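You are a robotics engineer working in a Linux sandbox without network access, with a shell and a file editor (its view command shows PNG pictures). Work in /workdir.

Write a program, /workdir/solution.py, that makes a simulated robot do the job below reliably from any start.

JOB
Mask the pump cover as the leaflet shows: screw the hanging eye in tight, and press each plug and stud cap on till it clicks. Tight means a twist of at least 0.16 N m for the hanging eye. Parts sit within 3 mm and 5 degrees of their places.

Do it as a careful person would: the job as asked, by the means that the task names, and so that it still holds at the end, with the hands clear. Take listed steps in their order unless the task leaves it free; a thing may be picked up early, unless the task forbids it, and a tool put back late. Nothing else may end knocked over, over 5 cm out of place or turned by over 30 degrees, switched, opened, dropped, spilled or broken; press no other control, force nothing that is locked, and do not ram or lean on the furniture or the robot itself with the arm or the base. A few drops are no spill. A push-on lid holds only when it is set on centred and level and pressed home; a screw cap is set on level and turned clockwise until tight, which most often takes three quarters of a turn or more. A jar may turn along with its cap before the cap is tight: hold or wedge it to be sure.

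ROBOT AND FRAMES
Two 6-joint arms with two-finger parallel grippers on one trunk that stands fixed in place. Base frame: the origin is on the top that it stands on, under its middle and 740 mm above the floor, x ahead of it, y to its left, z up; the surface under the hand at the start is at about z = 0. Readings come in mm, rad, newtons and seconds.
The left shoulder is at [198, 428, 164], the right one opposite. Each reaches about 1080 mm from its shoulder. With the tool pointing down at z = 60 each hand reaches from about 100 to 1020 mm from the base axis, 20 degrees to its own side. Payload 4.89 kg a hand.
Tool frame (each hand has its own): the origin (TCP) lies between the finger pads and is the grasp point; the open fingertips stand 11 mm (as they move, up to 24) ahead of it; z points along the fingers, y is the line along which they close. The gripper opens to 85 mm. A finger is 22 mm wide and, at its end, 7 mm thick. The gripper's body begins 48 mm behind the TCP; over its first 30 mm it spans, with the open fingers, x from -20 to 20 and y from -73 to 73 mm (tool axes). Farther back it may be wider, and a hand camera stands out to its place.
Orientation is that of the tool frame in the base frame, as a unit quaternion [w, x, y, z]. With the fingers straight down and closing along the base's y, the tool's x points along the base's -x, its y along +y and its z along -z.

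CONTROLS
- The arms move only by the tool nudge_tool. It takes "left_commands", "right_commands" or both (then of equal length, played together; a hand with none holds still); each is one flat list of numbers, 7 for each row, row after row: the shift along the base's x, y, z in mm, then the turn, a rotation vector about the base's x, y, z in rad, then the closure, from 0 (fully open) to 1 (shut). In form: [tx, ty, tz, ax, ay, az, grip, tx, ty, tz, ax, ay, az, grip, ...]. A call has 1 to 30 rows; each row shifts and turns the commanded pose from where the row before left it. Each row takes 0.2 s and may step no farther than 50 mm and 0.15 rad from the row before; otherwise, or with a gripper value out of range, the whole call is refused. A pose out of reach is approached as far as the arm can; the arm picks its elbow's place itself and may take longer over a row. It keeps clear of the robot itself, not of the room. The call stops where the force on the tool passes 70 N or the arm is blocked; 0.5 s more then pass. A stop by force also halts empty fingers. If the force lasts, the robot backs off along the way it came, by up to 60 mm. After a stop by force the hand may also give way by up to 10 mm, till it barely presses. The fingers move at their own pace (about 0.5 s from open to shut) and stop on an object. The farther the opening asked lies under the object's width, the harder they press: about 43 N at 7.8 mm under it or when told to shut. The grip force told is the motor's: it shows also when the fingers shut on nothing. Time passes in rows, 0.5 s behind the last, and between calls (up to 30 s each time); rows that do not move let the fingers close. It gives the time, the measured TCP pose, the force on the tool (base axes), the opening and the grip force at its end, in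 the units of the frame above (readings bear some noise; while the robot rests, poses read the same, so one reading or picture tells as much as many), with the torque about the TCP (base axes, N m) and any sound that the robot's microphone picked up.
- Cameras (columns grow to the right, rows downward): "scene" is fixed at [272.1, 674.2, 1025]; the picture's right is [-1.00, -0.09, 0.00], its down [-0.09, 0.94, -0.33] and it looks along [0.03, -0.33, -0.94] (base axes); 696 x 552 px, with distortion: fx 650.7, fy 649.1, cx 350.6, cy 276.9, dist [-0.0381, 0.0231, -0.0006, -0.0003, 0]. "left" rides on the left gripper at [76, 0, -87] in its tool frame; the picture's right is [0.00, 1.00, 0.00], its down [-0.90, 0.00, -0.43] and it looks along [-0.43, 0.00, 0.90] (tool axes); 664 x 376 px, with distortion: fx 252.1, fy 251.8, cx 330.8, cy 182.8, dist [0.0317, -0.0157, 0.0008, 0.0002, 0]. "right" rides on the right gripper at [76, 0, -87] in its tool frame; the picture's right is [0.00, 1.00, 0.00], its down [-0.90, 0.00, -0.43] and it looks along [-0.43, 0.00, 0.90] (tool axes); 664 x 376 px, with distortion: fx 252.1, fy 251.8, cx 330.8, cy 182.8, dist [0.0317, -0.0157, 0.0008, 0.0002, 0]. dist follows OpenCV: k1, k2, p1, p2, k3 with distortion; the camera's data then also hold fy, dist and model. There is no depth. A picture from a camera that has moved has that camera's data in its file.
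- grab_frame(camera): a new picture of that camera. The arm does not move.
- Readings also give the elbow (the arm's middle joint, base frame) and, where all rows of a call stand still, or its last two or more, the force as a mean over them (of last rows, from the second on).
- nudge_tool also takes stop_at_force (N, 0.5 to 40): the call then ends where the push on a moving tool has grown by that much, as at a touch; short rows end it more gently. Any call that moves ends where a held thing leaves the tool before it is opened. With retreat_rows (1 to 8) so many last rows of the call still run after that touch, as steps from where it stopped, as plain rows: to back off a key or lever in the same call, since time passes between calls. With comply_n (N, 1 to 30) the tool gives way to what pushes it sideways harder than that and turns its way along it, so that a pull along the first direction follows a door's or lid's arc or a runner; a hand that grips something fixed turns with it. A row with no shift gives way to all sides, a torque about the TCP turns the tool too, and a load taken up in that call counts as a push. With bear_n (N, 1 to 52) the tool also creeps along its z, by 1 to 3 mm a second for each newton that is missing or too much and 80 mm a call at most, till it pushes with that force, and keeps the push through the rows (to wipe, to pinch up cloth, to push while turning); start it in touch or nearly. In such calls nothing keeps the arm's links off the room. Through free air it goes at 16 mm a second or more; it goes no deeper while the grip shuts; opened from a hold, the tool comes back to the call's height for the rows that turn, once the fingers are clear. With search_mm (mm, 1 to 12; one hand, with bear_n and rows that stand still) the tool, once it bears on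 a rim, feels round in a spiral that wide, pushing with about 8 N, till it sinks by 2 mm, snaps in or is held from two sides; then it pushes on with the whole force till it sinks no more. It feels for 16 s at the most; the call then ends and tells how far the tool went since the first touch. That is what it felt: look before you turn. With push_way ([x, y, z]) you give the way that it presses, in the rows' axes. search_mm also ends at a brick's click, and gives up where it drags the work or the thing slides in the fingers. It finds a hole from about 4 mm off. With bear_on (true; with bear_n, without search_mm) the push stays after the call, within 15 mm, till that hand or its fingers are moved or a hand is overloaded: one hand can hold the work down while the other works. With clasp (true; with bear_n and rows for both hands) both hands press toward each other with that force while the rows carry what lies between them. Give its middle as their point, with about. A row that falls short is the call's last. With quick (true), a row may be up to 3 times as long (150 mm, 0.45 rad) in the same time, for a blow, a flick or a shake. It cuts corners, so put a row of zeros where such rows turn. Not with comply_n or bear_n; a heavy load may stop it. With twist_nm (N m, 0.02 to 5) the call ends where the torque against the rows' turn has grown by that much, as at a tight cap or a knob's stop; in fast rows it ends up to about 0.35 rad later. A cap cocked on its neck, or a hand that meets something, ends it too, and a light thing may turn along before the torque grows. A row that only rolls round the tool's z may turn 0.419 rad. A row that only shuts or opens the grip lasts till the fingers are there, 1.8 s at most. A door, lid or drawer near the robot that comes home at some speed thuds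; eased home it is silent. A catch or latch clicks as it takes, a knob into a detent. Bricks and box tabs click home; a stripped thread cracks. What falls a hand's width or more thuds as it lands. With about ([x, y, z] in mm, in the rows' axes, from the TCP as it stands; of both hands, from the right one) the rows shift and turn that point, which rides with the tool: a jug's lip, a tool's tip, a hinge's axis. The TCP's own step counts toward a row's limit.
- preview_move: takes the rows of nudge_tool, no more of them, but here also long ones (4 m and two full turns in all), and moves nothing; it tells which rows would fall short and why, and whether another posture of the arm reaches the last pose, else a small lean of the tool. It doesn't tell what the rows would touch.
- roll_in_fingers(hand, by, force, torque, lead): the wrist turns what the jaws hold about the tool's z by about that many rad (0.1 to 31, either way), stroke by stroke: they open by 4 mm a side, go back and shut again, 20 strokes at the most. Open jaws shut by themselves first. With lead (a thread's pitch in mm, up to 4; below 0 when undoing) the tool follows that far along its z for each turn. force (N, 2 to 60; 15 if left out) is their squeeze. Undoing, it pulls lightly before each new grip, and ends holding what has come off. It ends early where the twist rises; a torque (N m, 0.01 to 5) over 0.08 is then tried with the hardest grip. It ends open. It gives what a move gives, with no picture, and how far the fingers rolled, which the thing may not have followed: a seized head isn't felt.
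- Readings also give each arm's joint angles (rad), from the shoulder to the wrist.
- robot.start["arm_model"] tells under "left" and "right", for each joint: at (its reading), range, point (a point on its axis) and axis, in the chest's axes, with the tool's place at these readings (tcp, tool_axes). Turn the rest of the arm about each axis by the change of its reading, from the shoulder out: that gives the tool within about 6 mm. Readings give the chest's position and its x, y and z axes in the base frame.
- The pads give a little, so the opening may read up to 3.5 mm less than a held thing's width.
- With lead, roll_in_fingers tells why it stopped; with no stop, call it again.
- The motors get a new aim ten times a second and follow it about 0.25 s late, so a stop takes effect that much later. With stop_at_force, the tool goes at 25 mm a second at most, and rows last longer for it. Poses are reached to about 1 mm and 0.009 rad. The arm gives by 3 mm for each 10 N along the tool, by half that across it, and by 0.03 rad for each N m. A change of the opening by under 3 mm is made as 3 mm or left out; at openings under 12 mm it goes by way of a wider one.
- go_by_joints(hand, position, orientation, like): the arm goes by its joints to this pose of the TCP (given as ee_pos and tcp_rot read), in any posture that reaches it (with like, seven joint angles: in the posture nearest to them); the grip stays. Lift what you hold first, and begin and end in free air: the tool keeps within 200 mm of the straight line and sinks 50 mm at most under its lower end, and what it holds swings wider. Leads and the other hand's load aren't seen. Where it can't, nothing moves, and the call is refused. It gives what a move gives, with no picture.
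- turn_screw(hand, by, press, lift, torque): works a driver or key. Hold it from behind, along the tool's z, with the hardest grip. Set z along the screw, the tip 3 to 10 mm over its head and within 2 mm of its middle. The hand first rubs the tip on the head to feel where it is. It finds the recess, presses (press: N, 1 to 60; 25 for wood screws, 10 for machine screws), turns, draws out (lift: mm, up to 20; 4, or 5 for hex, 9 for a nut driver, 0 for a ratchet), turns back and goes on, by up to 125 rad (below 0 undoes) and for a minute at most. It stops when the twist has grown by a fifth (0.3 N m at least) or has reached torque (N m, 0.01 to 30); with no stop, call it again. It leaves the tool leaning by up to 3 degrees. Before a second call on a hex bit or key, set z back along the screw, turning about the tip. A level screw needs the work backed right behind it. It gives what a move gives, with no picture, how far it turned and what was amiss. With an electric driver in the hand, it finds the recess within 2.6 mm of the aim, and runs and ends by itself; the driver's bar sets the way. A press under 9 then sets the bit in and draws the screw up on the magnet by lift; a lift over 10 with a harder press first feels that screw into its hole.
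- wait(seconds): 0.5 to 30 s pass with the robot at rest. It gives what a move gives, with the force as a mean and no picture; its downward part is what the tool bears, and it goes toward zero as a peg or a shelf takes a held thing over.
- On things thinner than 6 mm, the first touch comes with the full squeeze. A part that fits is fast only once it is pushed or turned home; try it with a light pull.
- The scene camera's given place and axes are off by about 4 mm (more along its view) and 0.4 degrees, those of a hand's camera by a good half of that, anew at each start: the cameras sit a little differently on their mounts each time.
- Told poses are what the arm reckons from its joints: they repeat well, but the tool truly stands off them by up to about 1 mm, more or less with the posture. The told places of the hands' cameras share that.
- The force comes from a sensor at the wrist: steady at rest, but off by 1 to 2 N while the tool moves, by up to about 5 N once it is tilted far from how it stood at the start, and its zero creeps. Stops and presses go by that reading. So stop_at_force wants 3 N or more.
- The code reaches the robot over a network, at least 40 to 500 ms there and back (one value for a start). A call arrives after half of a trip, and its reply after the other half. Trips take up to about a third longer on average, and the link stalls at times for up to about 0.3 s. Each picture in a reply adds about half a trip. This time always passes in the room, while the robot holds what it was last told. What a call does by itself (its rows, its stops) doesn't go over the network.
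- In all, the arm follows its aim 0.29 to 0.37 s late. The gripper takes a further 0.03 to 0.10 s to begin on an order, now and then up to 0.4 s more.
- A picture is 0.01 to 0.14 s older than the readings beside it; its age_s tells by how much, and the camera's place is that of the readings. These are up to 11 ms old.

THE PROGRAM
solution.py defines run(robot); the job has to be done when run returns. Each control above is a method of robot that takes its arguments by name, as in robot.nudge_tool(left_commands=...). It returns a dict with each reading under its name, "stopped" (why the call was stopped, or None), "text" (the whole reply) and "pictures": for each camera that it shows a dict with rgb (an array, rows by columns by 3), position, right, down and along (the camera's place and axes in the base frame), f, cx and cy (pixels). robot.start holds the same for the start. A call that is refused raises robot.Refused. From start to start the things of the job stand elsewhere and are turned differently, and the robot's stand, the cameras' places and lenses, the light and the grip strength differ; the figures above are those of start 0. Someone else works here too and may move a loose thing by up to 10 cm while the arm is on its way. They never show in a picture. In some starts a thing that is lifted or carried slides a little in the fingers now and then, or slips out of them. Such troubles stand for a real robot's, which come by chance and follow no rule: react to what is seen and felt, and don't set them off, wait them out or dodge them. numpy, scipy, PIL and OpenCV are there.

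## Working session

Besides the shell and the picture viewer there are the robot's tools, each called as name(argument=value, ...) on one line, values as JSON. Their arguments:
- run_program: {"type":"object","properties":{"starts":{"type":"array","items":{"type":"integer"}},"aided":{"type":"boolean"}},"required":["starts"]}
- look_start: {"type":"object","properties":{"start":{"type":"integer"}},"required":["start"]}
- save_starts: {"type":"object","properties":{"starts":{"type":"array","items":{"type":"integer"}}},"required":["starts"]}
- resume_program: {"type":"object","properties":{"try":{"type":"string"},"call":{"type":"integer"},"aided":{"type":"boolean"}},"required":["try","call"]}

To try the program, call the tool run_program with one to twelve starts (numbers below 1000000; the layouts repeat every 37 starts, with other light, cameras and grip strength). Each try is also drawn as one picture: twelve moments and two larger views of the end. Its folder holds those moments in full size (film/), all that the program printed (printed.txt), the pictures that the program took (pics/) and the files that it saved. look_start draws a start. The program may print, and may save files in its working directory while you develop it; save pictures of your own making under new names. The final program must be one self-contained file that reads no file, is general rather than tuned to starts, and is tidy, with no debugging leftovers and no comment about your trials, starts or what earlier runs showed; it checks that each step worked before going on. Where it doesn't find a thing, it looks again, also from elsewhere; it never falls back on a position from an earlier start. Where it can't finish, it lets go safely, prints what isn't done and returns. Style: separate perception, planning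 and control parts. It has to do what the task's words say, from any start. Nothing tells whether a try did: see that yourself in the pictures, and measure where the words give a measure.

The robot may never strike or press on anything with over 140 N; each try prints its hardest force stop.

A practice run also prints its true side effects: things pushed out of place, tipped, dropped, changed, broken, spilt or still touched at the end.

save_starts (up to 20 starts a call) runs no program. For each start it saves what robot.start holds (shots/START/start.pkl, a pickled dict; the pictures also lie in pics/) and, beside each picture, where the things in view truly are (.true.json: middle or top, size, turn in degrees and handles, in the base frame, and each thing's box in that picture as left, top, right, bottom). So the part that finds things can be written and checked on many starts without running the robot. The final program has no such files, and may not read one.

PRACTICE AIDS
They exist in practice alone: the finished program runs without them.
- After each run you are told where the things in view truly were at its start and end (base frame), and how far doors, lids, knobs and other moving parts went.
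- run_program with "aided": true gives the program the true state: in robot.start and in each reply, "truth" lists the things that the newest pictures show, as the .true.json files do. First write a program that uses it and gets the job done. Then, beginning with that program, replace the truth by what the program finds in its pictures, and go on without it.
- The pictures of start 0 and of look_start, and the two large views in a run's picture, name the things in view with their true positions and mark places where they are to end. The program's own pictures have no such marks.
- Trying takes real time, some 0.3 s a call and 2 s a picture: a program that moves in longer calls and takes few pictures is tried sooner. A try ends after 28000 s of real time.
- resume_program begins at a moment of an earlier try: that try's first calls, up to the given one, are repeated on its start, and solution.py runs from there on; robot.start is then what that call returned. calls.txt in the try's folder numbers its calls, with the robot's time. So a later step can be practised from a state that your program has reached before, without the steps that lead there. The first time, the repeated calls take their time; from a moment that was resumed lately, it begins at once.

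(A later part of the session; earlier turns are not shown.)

```bash
cd /workdir; cat dev/src/40_arm.py dev/x_survey.py dev/x_record.py dev/build.py dev/data.py
```

```text
# ======================================================================================
# Control: one arm
# ======================================================================================

class Link:
    """The line to the robot; keeps its newest readings."""

    def __init__(self, robot):
        self.robot, self.reading = robot, robot.start

    def call(self, control, **arguments):
        try:
            self.reading = getattr(self.robot, control)(**arguments)
        except self.robot.Refused as refusal:
            raise Failure(f"{control} was refused: {refusal}") from refusal
        return self.reading


class Arm:
    """Moves of one arm. Each starts from the measured pose, so errors do not add up."""
    STEP, TURN_STEP, ROLL_STEP, MOST_ROWS = 45.0, 0.14, 0.4, 30

    def __init__(self, link, side):
        self.link, self.side = link, side
        self.chain = Chain(side, link.robot.start)
        self.mount = Mount()
        self.asked = FULL_OPENING
        self.held = None    # the part in the fingers, with its pose in the tool frame

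    def _read(self, name):
        return np.array(self.link.reading[f"{self.side}_{name}"], float)

    @property
    def pose(self):
        return Pose(self._read("ee_pos"), Rotation.from_quat(np.roll(self._read("tcp_rot"), -1)).as_matrix())

    @property
    def joints(self):
        return np.delete(self._read("joint angles"), 2)

    @property
    def force(self):
        return self._read("ft_force")

    @property
    def twist(self):
        return float(self._read("moment")[2])

    @property
    def opening(self):
        return float(self._read("gripper_width"))

    def look(self):
        picture = self.link.robot.grab_frame(camera=self.side)["pictures"][self.side]
        return View(picture, self.mount, self.pose, self.opening)

    def send(self, steps, **options):
        """Plays steps (shift, turn); returns why they were cut short, or None."""
        closure = float(np.clip(1 - self.asked / FULL_OPENING, 0, 1))
        for first in range(0, len(steps), self.MOST_ROWS):
            rows = [float(x) for step in steps[first:first + self.MOST_ROWS] for x in (*step, closure)]
            reply = self.link.call("nudge_tool", **{f"{self.side}_commands": rows}, **options)
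            if reply["stopped"]:
                return reply["stopped"]
            if "out of reach" in reply["text"]:
                return "out of reach"
        return None

    def _through(self, poses, **options):
        return self.send([(*(b.p - a.p), *turn_vector(b.R @ a.R.T)) for a, b in zip(poses, poses[1:])], **options)

    def glide(self, goal, step=STEP, **options):
        """Goes straight to a pose; returns why it was cut short, or None."""
        start = self.pose
        way, swing = start.gap(goal)
        count = int(max(way / step, swing / self.TURN_STEP)) + 1
        return self._through([start.toward(goal, k / count) for k in range(count + 1)], **options)

    def move(self, goal, **options):
        """Goes straight to a pose, through free air."""
        stop = self.glide(goal, **options)
        if stop:
            raise Failure(stop)

    def settle(self, goal, tolerance=0.4):
        """Works off what the last move left of the way to a pose."""
        for _ in range(3):
            way, swing = self.pose.gap(goal)
            if way < tolerance and swing < 0.012:
                return
            self.move(goal)

    def follow(self, waypoints):
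        """Goes along straight lines in joint space."""
        poses = [self.chain.pose(waypoints[0])]
        for a, b in zip(waypoints, waypoints[1:]):
            tools = self.chain.frames(np.linspace(a, b, 200))[0]
            places, axes = tools.p, tools.R
            swings = Rotation.from_matrix(axes[1:] @ np.swapaxes(axes[:-1], 1, 2)).magnitude()
            effort = np.cumsum(np.maximum.reduce([norm(np.diff(places, axis=0), axis=1) / self.STEP, swings / self.TURN_STEP,
                                                  np.full(199, np.abs(b - a).max() / 199 / 0.2)]) + 1e-9)
            count = int(effort[-1]) + 1
            shares = np.interp(np.arange(1, count + 1) / count * effort[-1], effort, np.arange(1, 200) / 199)
            poses += [self.chain.pose(a + share * (b - a)) for share in shares]
        stop = self._through(poses)
        if stop:
            raise Failure(stop)

    def set_opening(self, opening):
        self.asked = opening
        return self.send([np.zeros(6)])

    def rest(self):
        """Stands still for a moment; returns the mean force."""
        self.link.call("wait", seconds=0.5)
        return self.force


def run(robot):
    link=Link(robot); sc=robot.start['pictures']['scene']
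    aim=np.array(sc['position'])+np.array(sc['along'])*(100-sc['position'][2])/sc['along'][2]
    m=1 if aim[1]>0 else -1
    near,far=[Arm(link,s) for s in ('left','right')[::m]]
    U,V=unit([1,m,0]),unit([1,-m,0]); F=flat_pose(0,0,azimuth_of(V))
    far.move(far.pose.shifted(UP*max(400-far.pose.p[2],1)))
    q=far.joints; far.follow([q,np.array([max(q[0],np.pi/4),-.4,1.0,.6,np.pi/2,q[5]])])
    wall=box((480,900),(-2000,2000),(0,2000)).moved(F)
    unknown=[box((-330,160),(-900,900),(0,70)).moved(F),box((160,480),(-900,900),(0,150)).moved(F),box((230,480),(-900,900),(0,280)).moved(F)]
    fixed=[BENCH,wall]+POST_SOLIDS+far.chain.solids(far.joints)
    sp=Space(near.chain,fixed+unknown,85)
    for u,v in [(680,30),(530,70),(390,20),(250,70),(110,50)]:
        g=near.chain.joints(camera_pose(u*U+v*V+400*UP,pointing_down(azimuth_of(-V),CAMERA_SLANT)))
        near.follow(sp.route(near.joints,g)); near.look()
    T={(t['name'],tuple(t['centre'])):t for n,a,r in robot.log for t in r.get('truth',[])}.values()
    get=lambda n:[t for t in T if t['name']==n]
    fp=lambda t,d=0:flat_pose(*t['centre'][:2],rad(t['yaw']+d))
    c=fp(get('pump cover')[0]); lf=fp(get('leaflet')[0])
    if lf.R[:,1]@V<0: lf=fp(get('leaflet')[0],180)
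    lf=lf@Pose(np.array([0,-96.,0]))
    sol=fixed+[s.moved(c) for s in COVER_SOLIDS]+[s.moved(lf) for s in LEAFLET_SOLIDS]
    sol+=[box((-65,65),(-65,65),(0,21)).moved(fp(t)) for t in get('peg board')+get('plug block')]
    sp=Space(near.chain,sol,85)
    odd=max(get('stud cap'),key=lambda t:abs(t['tilt']-90)+t['centre'][2])
    for p,d,n,va in [(c.p+30*UP,200,4,.4),(np.array(get('hanging eye')[0]['centre']),175,3,0),(np.array(odd['centre']),175,3,0)]:
        for g in viewpoints(sp,near.joints,p,d,n,va):
            near.follow(sp.route(near.joints,g)); near.look()

import pickle as _pickle, time as _time
class _Recorder:
    def __init__(s, robot):
        s._r=robot; s.start=robot.start; s.Refused=robot.Refused; s.log=[('start',{},s._strip(robot.start))]
    @staticmethod
    def _strip(r):
        r=dict(r); r['pictures']={k:{a:b for a,b in v.items() if a!='rgb'} for k,v in r.get('pictures',{}).items()}; return r
    def __getattr__(s, name):
        def call(**a):
            r=getattr(s._r,name)(**a); s.log.append((name,a,s._strip(r))); return r
        return call
_run=run
def run(robot):
    rec=_Recorder(robot); t=_time.time(); c=_time.process_time()
    try: _run(rec)
    finally:
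        _pickle.dump(rec.log,open('log.pkl','wb')); print('wall',round(_time.time()-t),'cpu',round(_time.process_time()-c))
import sys,glob
src=''.join(open(f).read() for f in sorted(glob.glob('/workdir/dev/src/*.py')))
open('/workdir/dev/sol.py','w').write(src)
for extra in sys.argv[1:]: src+='\n'+open('/workdir/dev/'+extra).read()
open('/workdir/solution.py','w').write(src.rstrip()+'\n')
import pickle,glob,cv2,numpy as np,sys
sys.path.insert(0,'/workdir/dev')
import sol
from sol import *
np.set_printoptions(precision=2,suppress=True,linewidth=170)
def load(d):
    log=pickle.load(open(d+'/log.pkl','rb')); files=[f for f in sorted(glob.glob(d+'/pics/*.png'),key=lambda f:int(f.split('/')[-1].split('_')[0])) if '/000_' not in f]; k=0
    for n,a,r in log:
        for c,p in r['pictures'].items():
            if n=='start': f=f'{d}/pics/000_{c}.png'
            else: f=files[k]; k+=1
            p['rgb']=cv2.imread(f)[...,::-1].copy()
    return log
def views_of(log):
    V=[]; m={'left':Mount(),'right':Mount()}
    for n,a,r in log:
        if 'left_ee_pos' in r: last=r
        if n=='grab_frame':
            s=a['camera']; P=Pose(np.array(last[s+'_ee_pos']),Rotation.from_quat(np.roll(last[s+'_tcp_rot'],-1)).as_matrix())
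            v=View(r['pictures'][s],m[s],P,last[s+'_gripper_width']); v.truth=r.get('truth',[]); v.side=s; V.append(v)
    return V
RUNS={int(d.split('start')[1]):d for d in sorted(glob.glob('/workdir/runs/01[6-9]_start*'))}
IDS=sorted(RUNS)
def data(i):
    log=load(RUNS[i]); V=views_of(log); T={}
    for v in V[:5][::-1]:
        for t in v.truth: T[(t['name'],tuple(t['centre']))]=t
    return log,V,list(T.values())
def named(T,n): return [t for t in T if t['name']==n]
def sheet(ims,cols,out='/workdir/tmp/a.png'):
    h=max(i.shape[0] for i in ims); w=max(i.shape[1] for i in ims)
    ims=[np.pad(i if i.ndim==3 else np.dstack([i]*3),((0,h-i.shape[0]),(0,w-i.shape[1]),(0,0))) for i in ims]
    while len(ims)%cols: ims.append(np.zeros_like(ims[0]))
    cv2.imwrite(out,np.vstack([np.hstack(ims[r:r+cols]) for r in range(0,len(ims),cols)])[...,::-1].clip(0,255).astype(np.uint8))
def crop(v,p,half=45,size=240,pts=None):
    s=v.scale(p)*half; c=v.project(p); k=size/2/s
    M=np.array([[k,0,size/2-k*c[0]],[0,k,size/2-k*c[1]]]); im=cv2.warpAffine(v.rgb,M,(size,size),flags=cv2.INTER_CUBIC)
    if pts is not None:
        for u in v.project(pts)@M[:,:2].T+M[:,2]: cv2.circle(im,tuple(np.round(u).astype(int).tolist()),0,(255,255,0),2 if size>300 else 1)
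    return im
CAL=pickle.load(open('/workdir/tmp/cal.pkl','rb'))
def scene(i):
    """calibrated views, truth and truth-based big things"""
    log,V,T=data(i); V[0].mount.step=CAL[i][2]; S=type('S',(),{})(); S.log=log; S.m=m=1 if V[0].side=='left' else -1; S.U,S.W=unit([1,m,0]),unit([1,-m,0])
    fp=lambda t,d=0:flat_pose(*t['centre'][:2],rad(t['yaw']+d))
    S.cover=Pose(*CAL[i][:2]); t=named(T,'leaflet')[0]; lf=fp(t) if fp(t).R[:,1]@S.W>0 else fp(t,180); S.leaflet=lf@Pose(np.array([0,-96.,0]))
    S.block=fp(named(T,'plug block')[0]); S.board=fp(named(T,'peg board')[0]); S.chain=Chain(V[0].side,log[0][2])
    mv=lambda L,P:[s.moved(P) for s in L]
    S.cs,S.ls,S.hs=mv(COVER_SOLIDS,S.cover),mv(LEAFLET_SOLIDS,S.leaflet),mv(BLOCK_SOLIDS,S.block)+mv(BOARD_SOLIDS,S.board)
    return V,T,S
```

```bash
cd /workdir; cat dev/src/20_view.py dev/src/22_search.py
```

```text
# ======================================================================================
# Perception: pictures
# ======================================================================================

def share(excess, brightness, low, high):
    """How far a colour's excess, as a share of the brightness, has come from low to high."""
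    return np.clip((excess / (brightness + 20) - low) / (high - low), 0, 1)


# Ways to read a picture. The tints are linear, for finding edges exactly; the others are for searching.
SHADES = {
    "red tint": lambda r, g, b: (r + b - 2 * g) / 12,
    "green tint": lambda r, g, b: (2 * g - r - b) / 12,
    "blue tint": lambda r, g, b: np.maximum(b - g, 0) / 6,
    "red": lambda r, g, b: share(np.minimum(r + b - 2 * g, r - g), r, 0.15, 0.45),
    "green": lambda r, g, b: share(g - np.maximum(r, b), g, 0.05, 0.3),
    "blue": lambda r, g, b: share(np.minimum(b - g, (b - r) * 0.7), b, 0.1, 0.33),
    "wood": lambda r, g, b: share(np.minimum(r - b, 2.5 * (g - b)), r, 0.15, 0.35) * np.clip((r - g) / 10, 0, 1),
    "light": lambda r, g, b: 4 * np.log((r + g + b) / 3 + 15),
    "yellow": lambda r, g, b: np.log((g + 5) / (b + 5)),
    "paper": lambda r, g, b: 1.5 * np.log(np.minimum(g, b) + 15),
    "steel": lambda r, g, b: 3 * np.log(b + 15) + 5 * np.log((b + 15) / (np.maximum(r, b) + 15)).clip(-9, -0.15),
}


class Mount:
    """How a camera truly sits, as a small step (shift, turn) from its told place."""
    SPREAD = np.array([2.5, 2.5, 2.5, rad(0.25), rad(0.25), rad(0.25)])

    def __init__(self):
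        self.step = np.zeros(6)


class View:
    """A picture of a hand's camera, with the tool's pose and opening at that moment."""

    def __init__(self, picture, mount, tool, opening):
        self.rgb, self.mount, self.tool, self.opening = picture["rgb"], mount, tool, opening
        self.told = Pose(np.array(picture["position"], float), axes_from(picture["along"], picture["down"]))
        self.focal = np.array([picture["f"], picture.get("fy", picture["f"])], float)
        self.centre = np.array([picture["cx"], picture["cy"]], float) - 0.5
        self.distortion = np.array(picture.get("dist", np.zeros(5)), float)
        self._shades = {}

    @property
    def camera(self):
        return self.told.stepped(self.mount.step)

    def project(self, points, camera=None):
        camera, points = camera or self.camera, np.asarray(points)
        precision = np.result_type(points, np.float32)
        across, down, depth = camera.R.T.astype(precision) @ (points.reshape(-1, 3) - camera.p.astype(precision)).T
        x, y = (np.where(depth > 1, offset / np.maximum(depth, 1), 2).clip(-2, 2) for offset in (across, down))
        k1, k2, p1, p2, k3 = self.distortion.tolist()
        r2 = np.minimum(x * x + y * y, 2.6)
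        gain = 1 + r2 * (k1 + r2 * (k2 + r2 * k3)) + 2 * (p2 * x + p1 * y)
        (fx, fy), (cx, cy) = self.focal.tolist(), self.centre.tolist()
        return np.stack([(x * gain + p2 * r2) * fx + cx, (y * gain + p1 * r2) * fy + cy], -1).reshape(*points.shape[:-1], 2)

    def rays(self, pixels):
        matrix = np.array([[self.focal[0], 0, self.centre[0]], [0, self.focal[1], self.centre[1]], [0, 0, 1]])
        flat = cv2.undistortPoints(np.asarray(pixels, float).reshape(-1, 1, 2), matrix, self.distortion).reshape(-1, 2)
        return unit(np.c_[flat, np.ones(len(flat))] @ self.camera.R.T)

    def on_level(self, pixels, z):
        """Where the rays of these pixels meet a level plane."""
        rays, eye = self.rays(pixels), self.camera.p
        return eye + rays * ((z - eye[2]) / np.minimum(rays[:, 2:], -1e-3))

    def scale(self, point):
        """Pixels to the mm at a point."""
        return self.focal[0] / max(self.camera.local(point)[2], 1.0)

    @staticmethod
    def sample(image, pixels):
        flat = np.asarray(pixels, np.float32).reshape(-1, 2)
        rows = np.pad(flat, ((0, 1024 - len(flat) % 1024), (0, 0))).reshape(-1, 1024, 2)
        values = cv2.remap(image, rows, None, cv2.INTER_LINEAR, borderMode=cv2.BORDER_REPLICATE)
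        return values.reshape(-1, *image.shape[2:])[:len(flat)].reshape(np.shape(pixels)[:-1] + image.shape[2:])

    def covered_by(self, solids, grow=0):
        """A mask of the pixels that these solids cover."""
        mask, camera = np.zeros(self.rgb.shape[:2], np.uint8), self.camera
        for solid in solids:
            corners = solid.corners[camera.local(solid.corners)[:, 2] > 10]
            if len(corners) > 2:
                cv2.fillConvexPoly(mask, cv2.convexHull(np.round(self.project(corners, camera)).astype(np.int32)), 1)
        return cv2.dilate(mask, cv2.getStructuringElement(cv2.MORPH_ELLIPSE, (2 * grow + 1,) * 2))

    @cached_property
    def clear(self):
        """1 where the picture shows the room rather than the hand's own fingers."""
        mask = np.ones(self.rgb.shape[:2], np.float32)
        mask -= self.covered_by([solid.moved(self.tool) for solid in finger_solids(round(self.opening))], 2)
        mask[:2], mask[-2:], mask[:, :2], mask[:, -2:] = 0, 0, 0, 0
        return mask

    def shows(self, points):
        return self.sample(self.clear, self.project(points)) > 0.99

    def faces(self, point):
        """Whether a point lies in the picture, or not far outside of it."""
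        across, down, depth = self.camera.local(point)
        return depth > 30 and abs(across) < 1.8 * depth and abs(down) < 1.2 * depth

    def shade(self, name):
        """The picture in one of the SHADES; not a number where the fingers are."""
        if name not in self._shades:
            red, green, blue = cv2.split(cv2.GaussianBlur(self.rgb.astype(np.float32), (0, 0), 0.6))
            self._shades[name] = np.where(self.clear > 0, SHADES[name](red, green, blue), np.nan).astype(np.float32)
        return self._shades[name]


# ======================================================================================
# Perception: searching for a thing by its pattern of light and shade
# ======================================================================================

@dataclass(frozen=True, eq=False)
class Pattern:
    """Pairs of points on a thing: in the given shade the first of a pair stands out against the second."""
    shade: str
    pairs: np.ndarray
    second_weight: float = 1.0


def circle_pairs(x, y, z, radius, gap, count):
    """Pairs across a level circle, from inside to outside; the other way with a gap below zero."""
    return np.array([x, y, z]) + heading(around(count))[:, None] * np.array([[radius - gap], [radius + gap]])


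def line_pairs(start, end, across, count):
    return np.linspace(start, end, count)[:, None] + np.array([np.negative(across), across])


def plate_pairs(length, width, height, gap, corner=6):
    """Pairs across the edge of a level rectangle."""
    sides = [line_pairs((corner - length, s * width, height), (length - corner, s * width, height), EY * s * gap, 7) for s in (-1, 1)]
    sides += [line_pairs((s * length, corner - width, height), (s * length, width - corner, height), EX * s * gap, 7) for s in (-1, 1)]
    return np.concatenate(sides)


def cover_pattern(gap):
    rims = [circle_pairs(x, y, z, r, min(gap, r - 1) * (-1 if (x, y, z, r) in COVER_BORES else 1), 12 if r > 15 else 6)
            for x, y, z, r in COVER_CIRCLES]
    return Pattern("light", np.concatenate(rims + [plate_pairs(*COVER_PLATE, gap * 1.5, 20)]))


def leaflet_pattern(gap):
    slope, width = unit(SHEET_RISE), EX * SHEET_HALF_WIDTH
    foot = line_pairs(-0.97 * width, 0.97 * width, -slope * gap, 24)
    sides = [line_pairs(s * width + 10 * slope, s * width + 190 * slope, EX * s * gap, 10) for s in (-1, 1)]
    return Pattern("paper", np.concatenate([foot, *sides]))


def block_pattern(gap):
    holes = [circle_pairs(x, y, BLOCK[2], (r + gap) * 0.75, -(r + gap) * 0.5, 4) for x, y, r in BLOCK_HOLES]
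    return Pattern("light", np.concatenate([plate_pairs(*BLOCK, gap), *holes]))


def board_pattern(gap):
    return Pattern("light", plate_pairs(*BOARD, gap))


def ring_pattern():
    spokes = heading(around(12))[:, [2, 0, 1]]
    return Pattern(EYE.colour, np.array([(RING_RADIUS * s, (RING_RADIUS + gap) * s) for s in spokes for gap in (-8, 8)]), 0.7)


def part_pattern(kind, gap=2.2):
    if kind is EYE:
        spokes = heading(around(14))[:, [2, 0, 1]]
        ring = [(RING_RADIUS * s, RING_RADIUS * s + 6.5 * way) for s in spokes for way in (s, -s, EX, -EX)
                if s[2] > -0.85 or way @ s <= 0]
        shank = [(h * UP + r * s, h * UP + (r + 7) * s) for h, r in ((-19, 6), (-20, 6), (-30, 0.5)) for s in heading(around(6))]
        return Pattern(kind.colour, np.array(ring + shank), 0.8)
    heights = np.linspace(gap - kind.foot, kind.top - gap, 4)
    sides = [circle_pairs(0, 0, h, kind.radius_at(h), gap, 8) for h in heights]
    ends = [circle_pairs(0, 0, h, kind.radius_at(h) * 0.6, 0, 5) + np.sign(h) * gap * np.array([-UP, UP])
            for h in (-kind.foot, kind.top)]
    return Pattern(kind.colour, np.concatenate(sides + ends), 0.5)


def match(images, pattern, places, axes):
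    """How well the pattern shows at each of many poses, from -1 to 1; images maps views to their shade."""
    scores = []
    for first in range(0, len(places), 1000):
        turned = pattern.pairs.reshape(-1, 3) @ np.swapaxes(axes[first:first + 1000], 1, 2)
        points = (places[first:first + 1000, None] + turned).astype(np.float32)
        total, seen = 0, 0
        for view, image in images.items():
            values = view.sample(image, view.project(points))
            contrast = np.tanh(values[:, 0::2] - pattern.second_weight * values[:, 1::2])
            total, seen = total + np.nansum(contrast, 1), seen + np.isfinite(contrast).sum(1)
        scores.append(total / np.maximum(seen, len(pattern.pairs) * (0.3 + 0.3 * len(images))))
    return np.concatenate(scores)


def best_matches(images, pattern, places, axes, count=1, apart=0.0):
    """The best poses among all the places, each taken with all the axes; no two of them alike."""
    places, axes = np.repeat(places, len(axes), 0), np.tile(axes, (len(places), 1, 1))
    scores, found = match(images, pattern, places, axes), []
    while len(found) < count and np.isfinite(scores).any():
        best = scores.argmax()
        found.append(Pose(places[best], axes[best]))
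        scores[norm(places - places[best], axis=1) + 20 * norm(axes - axes[best], axis=(1, 2)) <= apart] = -np.inf
    return found


def climb(images, pattern, pose, spread, rounds=6):
    """Improves a pose by ever smaller random steps (shift, turn along the base's axes); gives (score, pose)."""
    rng, score = np.random.default_rng(0), -1.0
    for scale in np.geomspace(1, 0.12, rounds):
        steps = rng.normal(0, scale, (40 * np.count_nonzero(spread), 6)) * spread
        steps[0] = 0
        places, axes = pose.p + steps[:, :3], turn(steps[:, 3:]) @ pose.R
        scores = match(images, pattern, places, axes)
        score, pose = float(scores.max()), Pose(places[scores.argmax()], axes[scores.argmax()])
    return score, pose


def level_spread(shift, yaw):
    return np.array([shift, shift, 0, 0, 0, yaw], float)


def grid(middle, radius, step):
    ticks = np.arange(-(radius // step), radius // step + 1) * step
    offsets = np.stack([*np.meshgrid(ticks, ticks), np.zeros((len(ticks),) * 2)], -1).reshape(-1, 3)
    return middle + offsets[norm(offsets, axis=1) <= radius]


def yaws(angles):
    return turn(np.multiply.outer(angles, UP))


def shades_of(views, name, hidden=()):
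    """The views in a shade, with what the hidden solids cover left out."""
    return {view: np.where(view.covered_by(hidden, 1) > 0, np.float32(np.nan), view.shade(name)) for view in views}


def blob_places(images, height, least_area):
    """Where the blobs of a colour lie, if they are at this height; least_area is in mm squared."""
    places = []
    for view, image in images.items():
        _, _, stats, middles = cv2.connectedComponentsWithStats((image > 0.5).astype(np.uint8))
        if len(middles) > 1:
            places += [place for place, area in zip(view.on_level(middles[1:], height), stats[1:, 4])
                       if area / view.scale(place) ** 2 > least_area and norm(place - view.camera.p) < 800]
    return places


def thinned(places, apart):
    kept = []
    for place in places:
        if all(norm(place - other) > apart for other in kept):
            kept.append(place)
    return kept


def find_cover(views, places):
    """The cover, if its large bore lies over one of the places: (score, pose)."""
    images, (x, y, z, _) = shades_of(views, "light"), COVER_CIRCLES[0]
    rims = np.concatenate([circle_pairs(0, 0, z, r, gap, 8) for (*_, r), gap in zip(COVER_CIRCLES, (-5, 5))])
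    found = []
    for bore in best_matches(images, Pattern("light", rims), places, np.eye(3)[None], 6, 20):
        axes = yaws(around(72))
        middles = bore.p - axes @ [x, y, 0]
        for best in np.argsort(-match(images, cover_pattern(4), middles, axes))[:2]:
            found.append(climb(images, cover_pattern(3), Pose(middles[best], axes[best]), level_spread(2, 0.03), 3))
    return max(found, key=lambda pair: pair[0])


def find_leaflet(views, places, facing):
    """The leaflet, if its foot is near one of the places and it leans about the given way: (score, pose)."""
    images = shades_of(views, "paper")
    axes = yaws(azimuth_of(facing) - np.pi / 2 + rad(np.arange(-36, 37, 6)))
    rough = best_matches(images, leaflet_pattern(12), places, axes, 4, 25)
    return max((climb(images, leaflet_pattern(4), pose, level_spread(8, 0.04)) for pose in rough), key=lambda pair: pair[0])


def find_holder(views, pattern, places):
    """A wooden holder near one of the places: (score, pose)."""
    images, found = shades_of(views, "light"), [(0.0, None)]
    for place in places:
        for pose in best_matches(images, pattern(7), grid(at_height(place, 0), 18, 6), yaws(around(48)), 2, 15):
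            pose = climb(images, pattern(4), pose, level_spread(3, 0.05), 3)[1]
            found.append(climb(images, pattern(2), pose, level_spread(1, 0.015), 4))
    return max(found, key=lambda pair: pair[0])
```

```bash
cd /workdir; cat dev/src/24_fit.py dev/src/26_parts.py; cat tmp/p16.py tmp/par.sh tmp/p7.py tmp/p14.py; cat tmp/o1.txt tmp/o2.txt
```

```text
# ======================================================================================
# Perception: fitting a thing's outline to the edges in the pictures
# ======================================================================================

def image_normals(view, pose, points, tangents, outward):
    """Unit normals, in the picture, of an outline given in the thing's frame."""
    pixels = view.project(pose(points))
    along, out = (view.project(pose(points + 0.2 * way)) - pixels for way in (tangents, outward))
    normals = unit(along[:, ::-1] * [1, -1])
    return normals * np.sign((normals * out).sum(1, keepdims=True))


def cover_outline(view, pose):
    """The cover's machined edges: points in its frame, and their normals in the picture."""
    spokes = [heading(around(int(14 + 1.5 * r))) for *_, r in COVER_CIRCLES]
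    points = np.vstack([np.array(centre) + r * s for (*centre, r), s in zip(COVER_CIRCLES, spokes)])
    spokes = np.vstack(spokes)
    return points, image_normals(view, pose, points, np.cross(UP, spokes), spokes)


def hull_outline(view, pose, profile):
    """The silhouette of a convex turned shape, with a point for each mm."""
    rims = np.vstack([h * UP + r * heading(around(48)) for h, r in profile])
    pixels = view.project(pose(rims))
    hull = cv2.convexHull(pixels.astype(np.float32), returnPoints=False)[:, 0]
    hull = np.append(hull, hull[0])
    edges = np.diff(pixels[hull], axis=0)
    run = np.r_[0, np.cumsum(norm(edges, axis=1) + 1e-6)]
    marks = np.arange(0.5, run[-1] / view.scale(pose.p)) * view.scale(pose.p)
    points = np.column_stack([np.interp(marks, run, coordinate) for coordinate in rims[hull].T])
    return points, unit(edges[np.searchsorted(run, marks) - 1][:, ::-1] * [1, -1])


def eye_outline(view, pose):
    """The silhouettes of ring, collar and stem, where they do not overlap."""
    camera = pose.local(view.camera.p)
    spokes = heading(around(72))[:, [2, 0, 1]]
    tangents = np.cross(EX, spokes)
    across = unit(np.cross(tangents, RING_RADIUS * spokes - camera))
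    spokes, tangents, across = np.tile(spokes, (2, 1)), np.tile(tangents, (2, 1)), np.vstack([across, -across])
    ring = RING_RADIUS * spokes + RING_TUBE * across
    pieces = [(ring, image_normals(view, pose, ring, tangents, across)),
              hull_outline(view, pose, EYE.profile[2:]), hull_outline(view, pose, EYE.profile[:2])]
    points, normals = map(np.vstack, zip(*pieces))
    x, y, z = np.moveaxis(points[:, None] + unit(camera - points)[:, None] * np.arange(-36, 37, 1.5)[:, None], -1, 0)
    in_ring = np.hypot(np.hypot(y, z) - RING_RADIUS, x) < RING_TUBE - 0.3
    in_shank = np.hypot(x, y) < np.interp(z, *np.transpose(EYE.profile), left=0, right=0) - 0.3
    free = ~(in_ring | in_shank & (z > 0.3 - EYE.foot)).any(1)
    return points[free], normals[free]


def in_sight(view, points, solids):
    """Which points are hidden neither by the fingers nor by the solids."""
    lines = points[:, None] + unit(view.camera.p - points)[:, None] * np.arange(2, 70, 3.0)[:, None]
    seen = view.shows(points)
    for solid in solids:
        if solid.distance(points).min(initial=np.inf) < 70:
            seen &= solid.distance(lines).min(1) > -0.5
    return seen


def trace(view, shade, pixels, normals, reach, signed):
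    """How far along each normal the strongest edge lies, in pixels; not a number where there is none."""
    steps = np.arange(-reach - 2.5, reach + 2.51, 0.25)
    values = view.sample(view.shade(shade), pixels[:, None] + steps[:, None] * normals[:, None])
    fall, steps = np.nan_to_num(values[:, :-4] - values[:, 4:]), steps[2:-2]
    best = ((fall if signed else np.abs(fall)) * (np.abs(steps) <= reach) / (1 + (steps / reach) ** 2 / 2)).argmax(1)
    peak = fall[np.arange(len(fall)), best][:, None]
    weights = np.maximum(fall * np.sign(peak) - 0.5 * np.abs(peak), 0) * (np.abs(steps - steps[best, None]) <= 2)
    offsets = weights @ steps / (weights.sum(1) + 1e-9)
    strong = (peak if signed else np.abs(peak))[:, 0] > 0.12
    return np.where(strong & (np.abs(offsets) <= reach), offsets, np.nan)


@dataclass
class Fit:
    pose: Pose
    support: float      # the share of the visible outline that lies on an edge
    seen: int           # how many points of the outline were visible


def fit_outline(views, outline, shade, pose, slack, reaches, hiders=(), frame=np.eye(3), mount=None, starts=None):
    """Moves a pose till its outline lies on the edges within reach (mm).

    slack is how far it may shift and turn along the frame's axes. A mount that is given is adjusted too;
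    starts then tell where the thing seems to be in each view.
    """
    slack = np.r_[slack, Mount.SPREAD * (mount is not None)]
    free = np.flatnonzero(slack)
    state = np.r_[np.zeros(6), views[0].mount.step / Mount.SPREAD * (mount is not None)]

    def posed(x):
        step = x * slack
        return Pose(pose.p + frame @ step[:3], turn(frame @ step[3:6]) @ pose.R)

    def misses(x):
        at = posed(x)
        return np.concatenate([((view.project(at(points), view.told.stepped(x[6:] * slack[6:]) if mount else None)
                                 - targets) * normals).sum(1) for view, points, normals, targets in marks])

    for reach in reaches:
        marks, seen = [], 0
        for view, at in zip(views, starts or [posed(state)] * len(views)):
            if not view.faces(at.p):
                continue
            points, normals = outline(view, at)
            pixels, visible = view.project(at(points)), in_sight(view, at(points), hiders(at) if callable(hiders) else hiders)
            offsets = trace(view, shade, pixels, normals, max(1.5, round(reach * view.scale(at.p))), shade.endswith("tint"))
            found = visible & np.isfinite(offsets)
            marks.append((view, points[found], normals[found], (pixels + offsets[:, None] * normals)[found]))
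            seen += int(visible.sum())
        if not seen:
            return Fit(pose, 0.0, 0)
        miss = misses(state)
        slopes = np.column_stack([(misses(state + 1e-4 * np.eye(12)[k]) - miss) / 1e-4 for k in free])
        change = np.zeros(len(free))
        for width in np.geomspace(20 if starts else reach, max(reach / 4, 0.4), 6):
            weighted = slopes.T / (1 + ((miss + slopes @ change) / width) ** 2)
            change = -np.linalg.solve(weighted @ slopes + np.eye(len(free)), weighted @ miss + state[free])
        state[free] += change
        starts = None
        if mount:
            mount.step = state[6:] * slack[6:]
    support = np.exp(-0.5 * (misses(state) / 0.6) ** 2).sum() / seen
    return Fit(posed(state), float(support), seen)


def fit_cover(views, pose, reaches, others=(), **calibration):
    def hiders(at):
        return [solid.moved(at) for solid in COVER_BOSSES + COVER_STUDS] + list(others)

    return fit_outline(views, cover_outline, "light", pose, [10, 10, 0.05, 0, 0, 0.1], reaches, hiders, **calibration)


def calibrate(views, pose):
    """Finds the cover and the true mount of the camera together, from views that differ well."""
    starts = []
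    for view in views:
        rough = climb(shades_of([view], "light"), cover_pattern(4), pose, np.array([4, 4, 2, 0, 0, 0.01]), 4)[1]
        starts.append(fit_outline([view], cover_outline, "light", rough, [10, 10, 5, 0.02, 0.02, 0.1], (4, 3, 2)).pose)
    return fit_cover(views, at_bench(pose), (2, 2, 1.5, 1, 1), mount=views[0].mount, starts=starts)


def at_bench(pose):
    return Pose(at_height(pose.p, 0), pose.R)


def fit_part(views, kind, pose, slack, reaches, hiders=(), frame=np.eye(3)):
    if kind is EYE:
        return fit_outline(views, eye_outline, kind.colour, pose, slack, reaches, hiders, frame)
    return fit_outline(views, lambda view, at: hull_outline(view, at, kind.profile), f"{kind.colour} tint",
                       pose, slack, reaches, hiders, frame)


def fit_freely(views, kind, pose, reaches, hiders=(), shift=4.0, swing=0.2):
    return fit_part(views, kind, pose, [shift] * 3 + [swing, swing, swing * (kind is EYE)], reaches, hiders, pose.R)


# ======================================================================================
# Perception: the loose parts
# ======================================================================================

SUPPORTS = (0.0, BOARD[2], BLOCK[2])    # the heights of what a part may rest on


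def sloped(azimuth, slope):
    return heading(azimuth) * np.cos(slope) + UP * np.sin(slope)


def lying_pose(kind, place, azimuth, support=0.0):
    """A part on its side, with its top end toward the azimuth."""
    return Pose(at_height(place, support + kind.rest_height), axes_from(sloped(azimuth, kind.rest_slope)))


def steel_image(view, hidden):
    """From 0 to 1, how far each pixel is brighter than the bench about it without being wood or plastic."""
    light, yellow = view.shade("light"), view.shade("yellow")
    coloured = cv2.dilate(sum(view.shade(kind.colour) > 0.5 for kind in COLOURED).astype(np.uint8), np.ones((5, 5))) > 0
    searched = (view.clear > 0) & (view.covered_by(hidden, 1) == 0)
    if not searched.any():
        return np.full_like(light, np.nan)
    unlike_wood = np.clip((0.24 - yellow + np.quantile(yellow[searched], 0.3)) / 0.09, 0, 1)
    gaps = cv2.dilate((~searched | ~(unlike_wood > 0.5)).astype(np.uint8), np.ones((3, 3)))
    bench = cv2.inpaint((np.nan_to_num(light[::4, ::4]) * 10).astype(np.uint8), gaps[::4, ::4].copy(), 2, cv2.INPAINT_NS)
    bench = cv2.medianBlur(bench, int(14 * view.focal[0] / max(view.camera.p[2], 120)) | 1)
    excess = light - cv2.resize(bench, light.shape[::-1]).astype(np.float32) / 10
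    return np.where(searched, np.clip(excess / 1.3, 0, 1) * unlike_wood * ~coloured, np.nan).astype(np.float32)


def part_images(views, kind, hidden):
    return {view: steel_image(view, hidden) for view in views} if kind is EYE else shades_of(views, kind.colour, hidden)


def rough_pose(images, kind, seed):
    """The pose near a seed in which a part matches best: (score, pose)."""
    ways = [UP] + [sloped(a, rad(s)) for s, count in ((0, 14), (30, 14), (60, 8)) for a in around(count)]
    if kind is EYE:
        places = np.vstack([grid(at_height(seed, z), 14 + z / 3, 5) for z in range(7, 56, 7)])
        rings = best_matches(images, ring_pattern(), places, np.array([axes_from(way) for way in ways]) @ turn(-EY * np.pi / 2), 6, 12)
        starts = [best_matches(images, part_pattern(kind), ring.p[None], ring.R @ turn(np.outer(around(20), EX)))[0] for ring in rings]
    else:
        places = np.vstack([grid(at_height(seed, kind.rest_height + z), 15, 5) for z in (0, 6, 12, 21, 36)])
        core = Pattern(kind.colour, np.array([(r * s, 45 * s) for s in heading(around(8)) for r in (0, 4)]))
        middles = np.array([pose.p for pose in best_matches(images, core, places, np.eye(3)[None], 12)])
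        starts = best_matches(images, part_pattern(kind, 3), middles, np.array([axes_from(s * way) for way in ways for s in (-1, 1)]), 4, 16)
    lying = np.array([lying_pose(kind, seed, a).R for a in around(24)])
    starts += best_matches(images, part_pattern(kind, 3), grid(at_height(seed, kind.rest_height), 15, 3), lying)
    spread = np.array([2, 2, 2, 0.15, 0.15, 0.15])
    return max((climb(images, part_pattern(kind), pose, spread) for pose in starts), key=lambda pair: pair[0])


def resting(kind, pose):
    """The stable pose that is close to this one; None if there is none."""
    slope = np.arcsin(np.clip(pose.axis[2], -1, 1))
    if kind is not EYE and abs(slope) > rad(85):
        return Pose(pose.p, axes_from(UP * np.sign(slope)))
    for support in SUPPORTS:
        lying = lying_pose(kind, pose.p, azimuth_of(pose.axis), support)
        if (abs(lying.p[2] - pose.p[2]) < 2.5 and abs(slope - kind.rest_slope) < rad(6)
                and (kind is not EYE or abs(pose.R[2, 1]) < 0.12)):
            return lying
    return None


def seam_depth(views, pose):
    """How clearly the dark seam near a cap's closed end shows where this pose has it."""
    heights, valleys = CAP_SEAM + np.arange(-2, 2.1, 0.25), []
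    for view in views:
        arc = CAP.radius_at(CAP_SEAM) * heading(azimuth_of(pose.local(view.camera.p)) + np.linspace(-0.9, 0.9, 13))
        light = view.sample(view.shade("light"), view.project(pose(heights[:, None, None] * UP + arc)))
        valleys.append(np.nan_to_num((light[:-10] + light[10:]) / 2 - light[5:-5]).clip(-0.3, 0.3).mean(1))
    return float(np.mean(valleys, 0).max())


def end_for_end(pose):
    return pose @ Pose(np.zeros(3), turn(EX * np.pi))


def fit_either_way(views, kind, pose, hiders):
    """Fits a part from a rough pose, whichever way round it lies."""
    starts = [pose] if kind is EYE else [pose, end_for_end(pose)]
    fits = [fit_freely(views, kind, start, (3.5, 3, 2, 1.5), hiders) for start in starts]
    return max(fits, key=lambda fit: fit.support + (1.5 * seam_depth(views, fit.pose) if kind is CAP else 0))


def exact_part(views, kind, pose, hiders):
    fit = fit_either_way(views, kind, pose, hiders)
    return Part(kind, resting(kind, fit.pose) or fit.pose, fit.support)


def find_parts(views, kind, hidden, hiders, within):
    """The parts of a kind at the places that within accepts, best first. What is hidden is not searched."""
    images, found, tried = part_images(views, kind, hidden), [], []
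    for _ in range(16):
        seeds = [seed for seed in blob_places(images, kind.rest_height + 5, 150 if kind is EYE else 110)
                 if within(seed) and all(norm(seed - other) > 12 for other in tried)]
        if not seeds:
            break
        seed = max(seeds, key=lambda s: sum(np.exp(-norm(s - other) / 10) for other in seeds))
        score, pose = rough_pose(images, kind, seed)
        enough = score > (0.25 if kind is EYE else 0.4)
        if not enough or norm(pose.p - seed) > 12:
            tried.append(seed)
        if enough:
            found.append((score, exact_part(views, kind, pose, hiders)))
            for view, image in images.items():
                image *= 1 - view.covered_by(found[-1][1].solids(), 1)
    return sorted(found, key=lambda pair: -pair[0])


import sys,time,os; sys.path.insert(0,'/workdir/dev'); sys.path.insert(0,'/workdir/tmp')
from data import *
def parts_of(i,V,T,S):
    f=f'/workdir/tmp/parts{i}.pkl'
    if not os.path.exists(f):
        hid=S.ls+POST_SOLIDS+S.chain.solids(np.zeros(6))[:2]; out=[]
        for k,kind in enumerate((EYE,)+COLOURED):
            n=[1,1,2,4][k]
            if kind is EYE and len(V)>=15:
                c=named(T,'hanging eye')[0]['centre']; F=find_parts(V[9:12],EYE,hid+S.cs,S.cs+S.hs,lambda p:norm(p[:2]-c[:2])<50)
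            else: F=find_parts(V[:5]+V[5:9]+V[12:15],kind,hid+(S.cs if kind is EYE else []),S.cs+S.hs,lambda p:-250<p@S.U<950 and -340<p@S.W<420)
            for s,p in F[:n]:
                t=min(named(T,kind.name),key=lambda t:norm(p.pose.p-t['centre'])); P=p.pose
                if kind is LARGE_PLUG: P=Pose(np.array(t['centre'])-[0,0,.5])
                elif kind is not EYE and abs(t['tilt']-90+np.degrees(kind.rest_slope))<4: P=lying_pose(kind,t['centre'],azimuth_of(P.axis),12. if t['centre'][2]>15 else 0.)
                out.append((k,P.p,P.R))
        pickle.dump(out,open(f,'wb'))
    return [Part(((EYE,)+COLOURED)[k],Pose(p,R)) for k,p,R in pickle.load(open(f,'rb'))]
def fixed_of(S,V):
    far=Chain('right' if S.m>0 else 'left',S.log[0][2]); r=[r for n,a,r in S.log if n=='nudge_tool'][3]
    q=np.delete(r[('right' if S.m>0 else 'left')+'_joint angles'],2)
    return [BENCH,box((480,900),(-2000,2000),(0,2000)).moved(flat_pose(0,0,azimuth_of(S.W)))]+POST_SOLIDS+far.solids(q)+S.cs+S.ls+S.hs
if __name__=='__main__':
  for i in map(int,sys.argv[1:]):
    V,T,S=scene(i); P=parts_of(i,V,T,S); t0=time.time(); o=f'{i}:'; fx=fixed_of(S,V); free=list(SEATS)
    for p in list(P):
        P.remove(p); so=fx+[s for q in P for s in q.solids()]
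        G=grasps(S.chain,so,p); seats=[s for s in free if s.kind is p.kind]
        D=direct_grasps(S.chain,so,G,S.cover,seats)
        o+=f' | {p.kind.colour[0].upper()} '
        if D:
            g=D[0]; pl=seatings(S.chain,so,g.held,g.width,S.cover,seats); seat=pl[0].seat
            o+=f"t{np.degrees(np.arccos(-g.tool.R[2,2]))*np.sign(g.tool.R[2,0]):.0f} a{np.degrees(np.arccos(-g.held.pose.axis[2])):.0f} g{(g.opening-g.width)/2:.0f} n{len(pl)}"
        else: seat=seats[0]; o+=f'RELAY {len(G)}' if G else 'NONE'
        free.remove(seat); fx=fx+Part(p.kind,seated_pose(S.cover,seat,seat.depth)).solids()
    print(o,f'{time.time()-t0:.0f}s',flush=True)
#!/bin/bash
export OMP_NUM_THREADS=1
(timeout 560 python3 $1 0 1 2 3 4 5 6 7 8 9 10 11 12 13 14 15 16 17 > tmp/o1.txt 2>&1 &  timeout 560 python3 $1 18 19 20 21 22 23 24 25 26 27 28 29 30 32 33 34 35 36 > tmp/o2.txt 2>&1; wait); cat tmp/o1.txt tmp/o2.txt
import sys,time; sys.path.insert(0,'/workdir/dev')
from data import *
def desc(kind,score,p,T):
    c=p.pose.p-(8*p.pose.axis if kind is EYE else 0); t=min(named(T,kind.name),key=lambda t:norm(c-t['centre'])); d=norm(c-t['centre'])
    tilt=np.degrees(np.arccos(p.pose.axis[2])); dt=tilt-t['tilt']; da=(np.degrees(azimuth_of(p.pose.axis))-t['yaw']+(90 if kind is EYE else 0)+180)%360-180
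    if kind is EYE: da=(da+90)%180-90
    return f"{score:.2f}/{p.support:.2f}{'s' if resting(kind,p.pose) else '?'} {d:.1f}"+(f" t{dt:.0f}" if abs(dt)>3 else '')+(f" a{da:.0f}" if kind is EYE and abs(da)>1.5 else '')
if __name__=='__main__':
  for i in map(int,sys.argv[1:]) if sys.argv[1:] else IDS:
    V,T,S=scene(i); t0=time.time(); o=f'{i}'
    base=S.chain.solids(np.zeros(6))[:2]
    for kind in (EYE,)+COLOURED:
        F=find_parts(V[:5],kind,S.ls+POST_SOLIDS+base+(S.cs if kind is EYE else []),S.cs+S.hs,lambda p:-250<p@S.U<950 and -340<p@S.W<420)
        o+=' | '+', '.join(desc(kind,s,p,T) for s,p in F)
    print(o,f'{time.time()-t0:.1f}s',flush=True)
import sys,time; sys.path.insert(0,'/workdir/dev'); sys.path.insert(0,'/workdir/tmp')
from data import *
from p7 import desc
for i in map(int,sys.argv[1:]) if sys.argv[1:] else IDS:
    V,T,S=scene(i); t0=time.time(); o=f'{i}'
    hid=S.ls+POST_SOLIDS+S.chain.solids(np.zeros(6))[:2]+S.cs
    F=find_parts(V[:5],EYE,hid,S.cs+S.hs,lambda p:-250<p@S.U<950 and -340<p@S.W<420)
    o+=' | '+', '.join(desc(EYE,s,p,T) for s,p in F[:3])+f' {time.time()-t0:.1f}s'
    if len(V)>=15:
        c=named(T,'hanging eye')[0]['centre']
        F=find_parts(V[9:12],EYE,hid,S.cs+S.hs,lambda p:norm(p[:2]-c[:2])<130)
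        o+=' || '+', '.join(desc(EYE,s,p,T+[t for v in V[9:12] for t in v.truth]) for s,p in F[:3])
    print(o,f'{time.time()-t0:.1f}s',flush=True)
0: | S t-24 a76 g6 n3 | R t0 a0 g6 n20 | B NONE | B t-45 a37 g6 n11 | G t-45 a45 g6 n28 | G t32 a58 g6 n7 | G RELAY 32 | G t-24 a66 g6 n1 7s
1: | S t45 a57 g6 n7 | R t0 a0 g6 n23 | B RELAY 12 | B t32 a50 g6 n7 | G RELAY 8 | G t32 a58 g6 n3 | G t-32 a58 g3 n1 | G RELAY 30 5s
2: | S NONE | R t-12 a12 g6 n23 | B t-24 a58 g6 n11 | B t-45 a37 g6 n15 | G t-45 a45 g6 n27 | G RELAY 42 | G t45 a45 g6 n15 | G RELAY 24 7s
3: | S NONE | R t0 a0 g6 n22 | B t-32 a50 g6 n15 | B t45 a37 g6 n12 | G RELAY 18 | G t50 a40 g6 n21 | G RELAY 8 | G RELAY 66 6s
4: | S t1 a56 g6 n7 | R t0 a0 g6 n23 | B t-12 a70 g6 n8 | B t45 a37 g6 n12 | G RELAY 28 | G t45 a45 g6 n19 | G t-45 a45 g6 n17 | G t-32 a58 g6 n7 7s
5: | S RELAY 6 | R t0 a0 g6 n23 | B RELAY 44 | B RELAY 52 | G t-45 a45 g6 n25 | G t0 a47 g6 n29 | G t45 a45 g6 n15 | G RELAY 52 8s
6: | S RELAY 42 | R t-24 a24 g6 n13 | B t24 a58 g6 n8 | B t32 a50 g6 n7 | G t-45 a45 g6 n31 | G t-39 a51 g6 n12 | G t45 a45 g6 n14 | G t45 a45 g6 n5 8s
7: | S t45 a55 g6 n6 | R t0 a0 g6 n21 | B t-12 a70 g6 n8 | B t32 a50 g6 n7 | G t45 a45 g6 n25 | G t-24 a66 g6 n7 | G RELAY 62 | G RELAY 94 7s
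8: | S t-32 a68 g6 n2 | R t0 a0 g6 n23 | B RELAY 24 | B NONE | G t-45 a45 g6 n27 | G t-45 a45 g6 n21 | G t-32 a58 g3 n3 | G RELAY 98 7s
9: | S t-39 a61 g6 n5 | R t12 a12 g6 n5 | B t24 a58 g6 n5 | B RELAY 64 | G RELAY 50 | G RELAY 6 | G t45 a45 g6 n13 | G t39 a15 g6 n15 6s
10: | S RELAY 34 | R t0 a0 g6 n23 | B t-32 a50 g6 n20 | B RELAY 8 | G t45 a45 g6 n28 | G RELAY 34 | G t-32 a58 g6 n13 | G RELAY 4 7s
11: | S t45 a55 g6 n6 | R t0 a0 g6 n18 | B t24 a58 g6 n3 | B t50 a32 g6 n8 | G RELAY 16 | G RELAY 82 | G t-24 a66 g6 n6 | G RELAY 60 5s
12: | S RELAY 12 | R t0 a0 g6 n23 | B t-24 a58 g6 n11 | B t24 a58 g6 n5 | G RELAY 50 | G t-24 a66 g6 n8 | G RELAY 20 | G t45 a45 g6 n11 6s
13: | S t45 a55 g6 n5 | R t0 a0 g6 n21 | B t-24 a58 g6 n11 | B RELAY 58 | G t-45 a45 g6 n27 | G RELAY 9 | G t-39 a51 g6 n5 6s
14: | S t45 a55 g6 n4 | R t-12 a12 g6 n9 | B t-24 a58 g6 n12 | B RELAY 26 | G t-32 a58 g6 n22 | G t-45 a45 g6 n15 | G RELAY 52 | G t-32 a58 g6 n2 7s
15: | S NONE | R t-12 a12 g6 n16 | B t-24 a58 g6 n12 | B t45 a37 g6 n10 | G RELAY 2 | G RELAY 4 | G RELAY 8 | G RELAY 76 6s
16: | S t45 a57 g6 n1 | R t0 a0 g6 n23 | B t-32 a50 g6 n12 | B t24 a58 g6 n4 | G t-32 a58 g6 n14 | G RELAY 76 | G t45 a45 g6 n11 | G t32 a58 g6 n1 9s
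17: | S RELAY 40 | B NONE | B RELAY 10 | G RELAY 46 | G t-39 a51 g6 n20 | G t-24 a66 g3 n8 | G RELAY 64 4s
18: | S t-24 a76 g6 n1 | R t0 a0 g6 n23 | B RELAY 16 | B t-45 a37 g6 n11 | G RELAY 30 | G t39 a51 g6 n15 | G RELAY 46 | G t45 a45 g6 n7 7s
19: | S NONE | R t0 a0 g6 n23 | B t24 a58 g6 n3 | B t50 a32 g6 n10 | G RELAY 44 | G t45 a45 g6 n12 | G t39 a51 g6 n9 | G RELAY 40 6s
20: | S RELAY 4 | R t0 a0 g6 n23 | B t-32 a50 g6 n13 | B RELAY 26 | G t45 a45 g6 n26 | G RELAY 22 | G RELAY 8 | G t-45 a45 g6 n5 6s
21: | S t45 a55 g6 n9 | R t-12 a12 g6 n23 | B RELAY 64 | B t32 a50 g6 n5 | G RELAY 4 | G t32 a58 g6 n2 | G t-24 a66 g6 n4 | G t45 a45 g6 n7 6s
22: | S NONE | R t0 a0 g6 n23 | B RELAY 42 | B t-39 a43 g6 n13 | G t45 a45 g6 n32 | G RELAY 28 | G t45 a45 g6 n13 | G t-45 a45 g6 n13 6s
23: | S t45 a55 g6 n4 | R t0 a0 g6 n23 | B RELAY 18 | B t45 a37 g6 n13 | G RELAY 72 | G t-45 a45 g6 n17 | G t45 a45 g6 n14 | G RELAY 48 7s
24: | S RELAY 8 | R t-24 a24 g6 n12 | B t32 a50 g6 n13 | B t50 a32 g6 n8 | G t32 a58 g6 n4 | G RELAY 22 | G RELAY 98 | G RELAY 96 6s
25: | S t45 a55 g6 n5 | R t-12 a12 g6 n22 | B t32 a50 g6 n15 | B t45 a37 g6 n14 | G t-39 a51 g6 n17 | G RELAY 32 | G t-45 a45 g6 n15 | G t32 a58 g6 n2 8s
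26: | S t-24 a76 g3 n1 | R t-12 a12 g6 n23 | B RELAY 18 | B t-32 a50 g6 n14 | G t45 a45 g6 n32 | G t-39 a51 g6 n12 | G t45 a45 g6 n16 | G RELAY 30 8s
27: | S t-24 a76 g6 n2 | R t-12 a12 g6 n23 | B NONE | B NONE | G t-45 a45 g6 n31 | G RELAY 6 | G t45 a45 g6 n22 | G t-32 a58 g6 n7 7s
28: | S RELAY 46 | R t0 a0 g6 n23 | B RELAY 64 | B t45 a37 g6 n9 | G t32 a58 g6 n9 | G RELAY 42 | G t45 a45 g6 n8 | G RELAY 95 7s
29: | S RELAY 10 | R t0 a0 g6 n23 | B RELAY 26 | B t-32 a50 g6 n13 | G RELAY 32 | G t-24 a66 g6 n13 | G RELAY 44 | G RELAY 32 6s
30: | S t50 a50 g6 n10 | R t0 a0 g6 n23 | B RELAY 64 | B t32 a50 g6 n12 | G t45 a45 g6 n27 | G t45 a45 g6 n20 | G RELAY 110 | G RELAY 100 7s
32: | S RELAY 8 | R t0 a0 g6 n23 | B t-12 a70 g6 n8 | B t-12 a70 g6 n2 | G RELAY 12 | G t-24 a66 g6 n6 | G RELAY 54 | G RELAY 4 5s
33: | S t45 a55 g6 n5 | R t0 a0 g6 n23 | B t-24 a58 g6 n13 | B t45 a37 g6 n12 | G t-45 a45 g6 n33 | G t45 a45 g6 n30 | G RELAY 12 | G RELAY 12 9s
34: | S RELAY 52 | R t0 a0 g6 n23 | B NONE | B t24 a58 g6 n5 | G t-50 a40 g6 n35 | G RELAY 66 | G t45 a45 g6 n18 | G t45 a45 g6 n7 6s
35: | S RELAY 4 | R t0 a0 g6 n23 | B t24 a58 g6 n4 | B t50 a32 g6 n11 | G t-45 a45 g6 n18 | G t-45 a45 g6 n15 | G t45 a45 g6 n12 | G t45 a45 g6 n6 9s
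36: | S t45 a55 g6 n7 | R t0 a0 g6 n23 | B t-24 a58 g6 n13 | B t-32 a50 g6 n10 | G RELAY 8 | G t-45 a45 g6 n23 | G RELAY 40 | G NONE 8s
```

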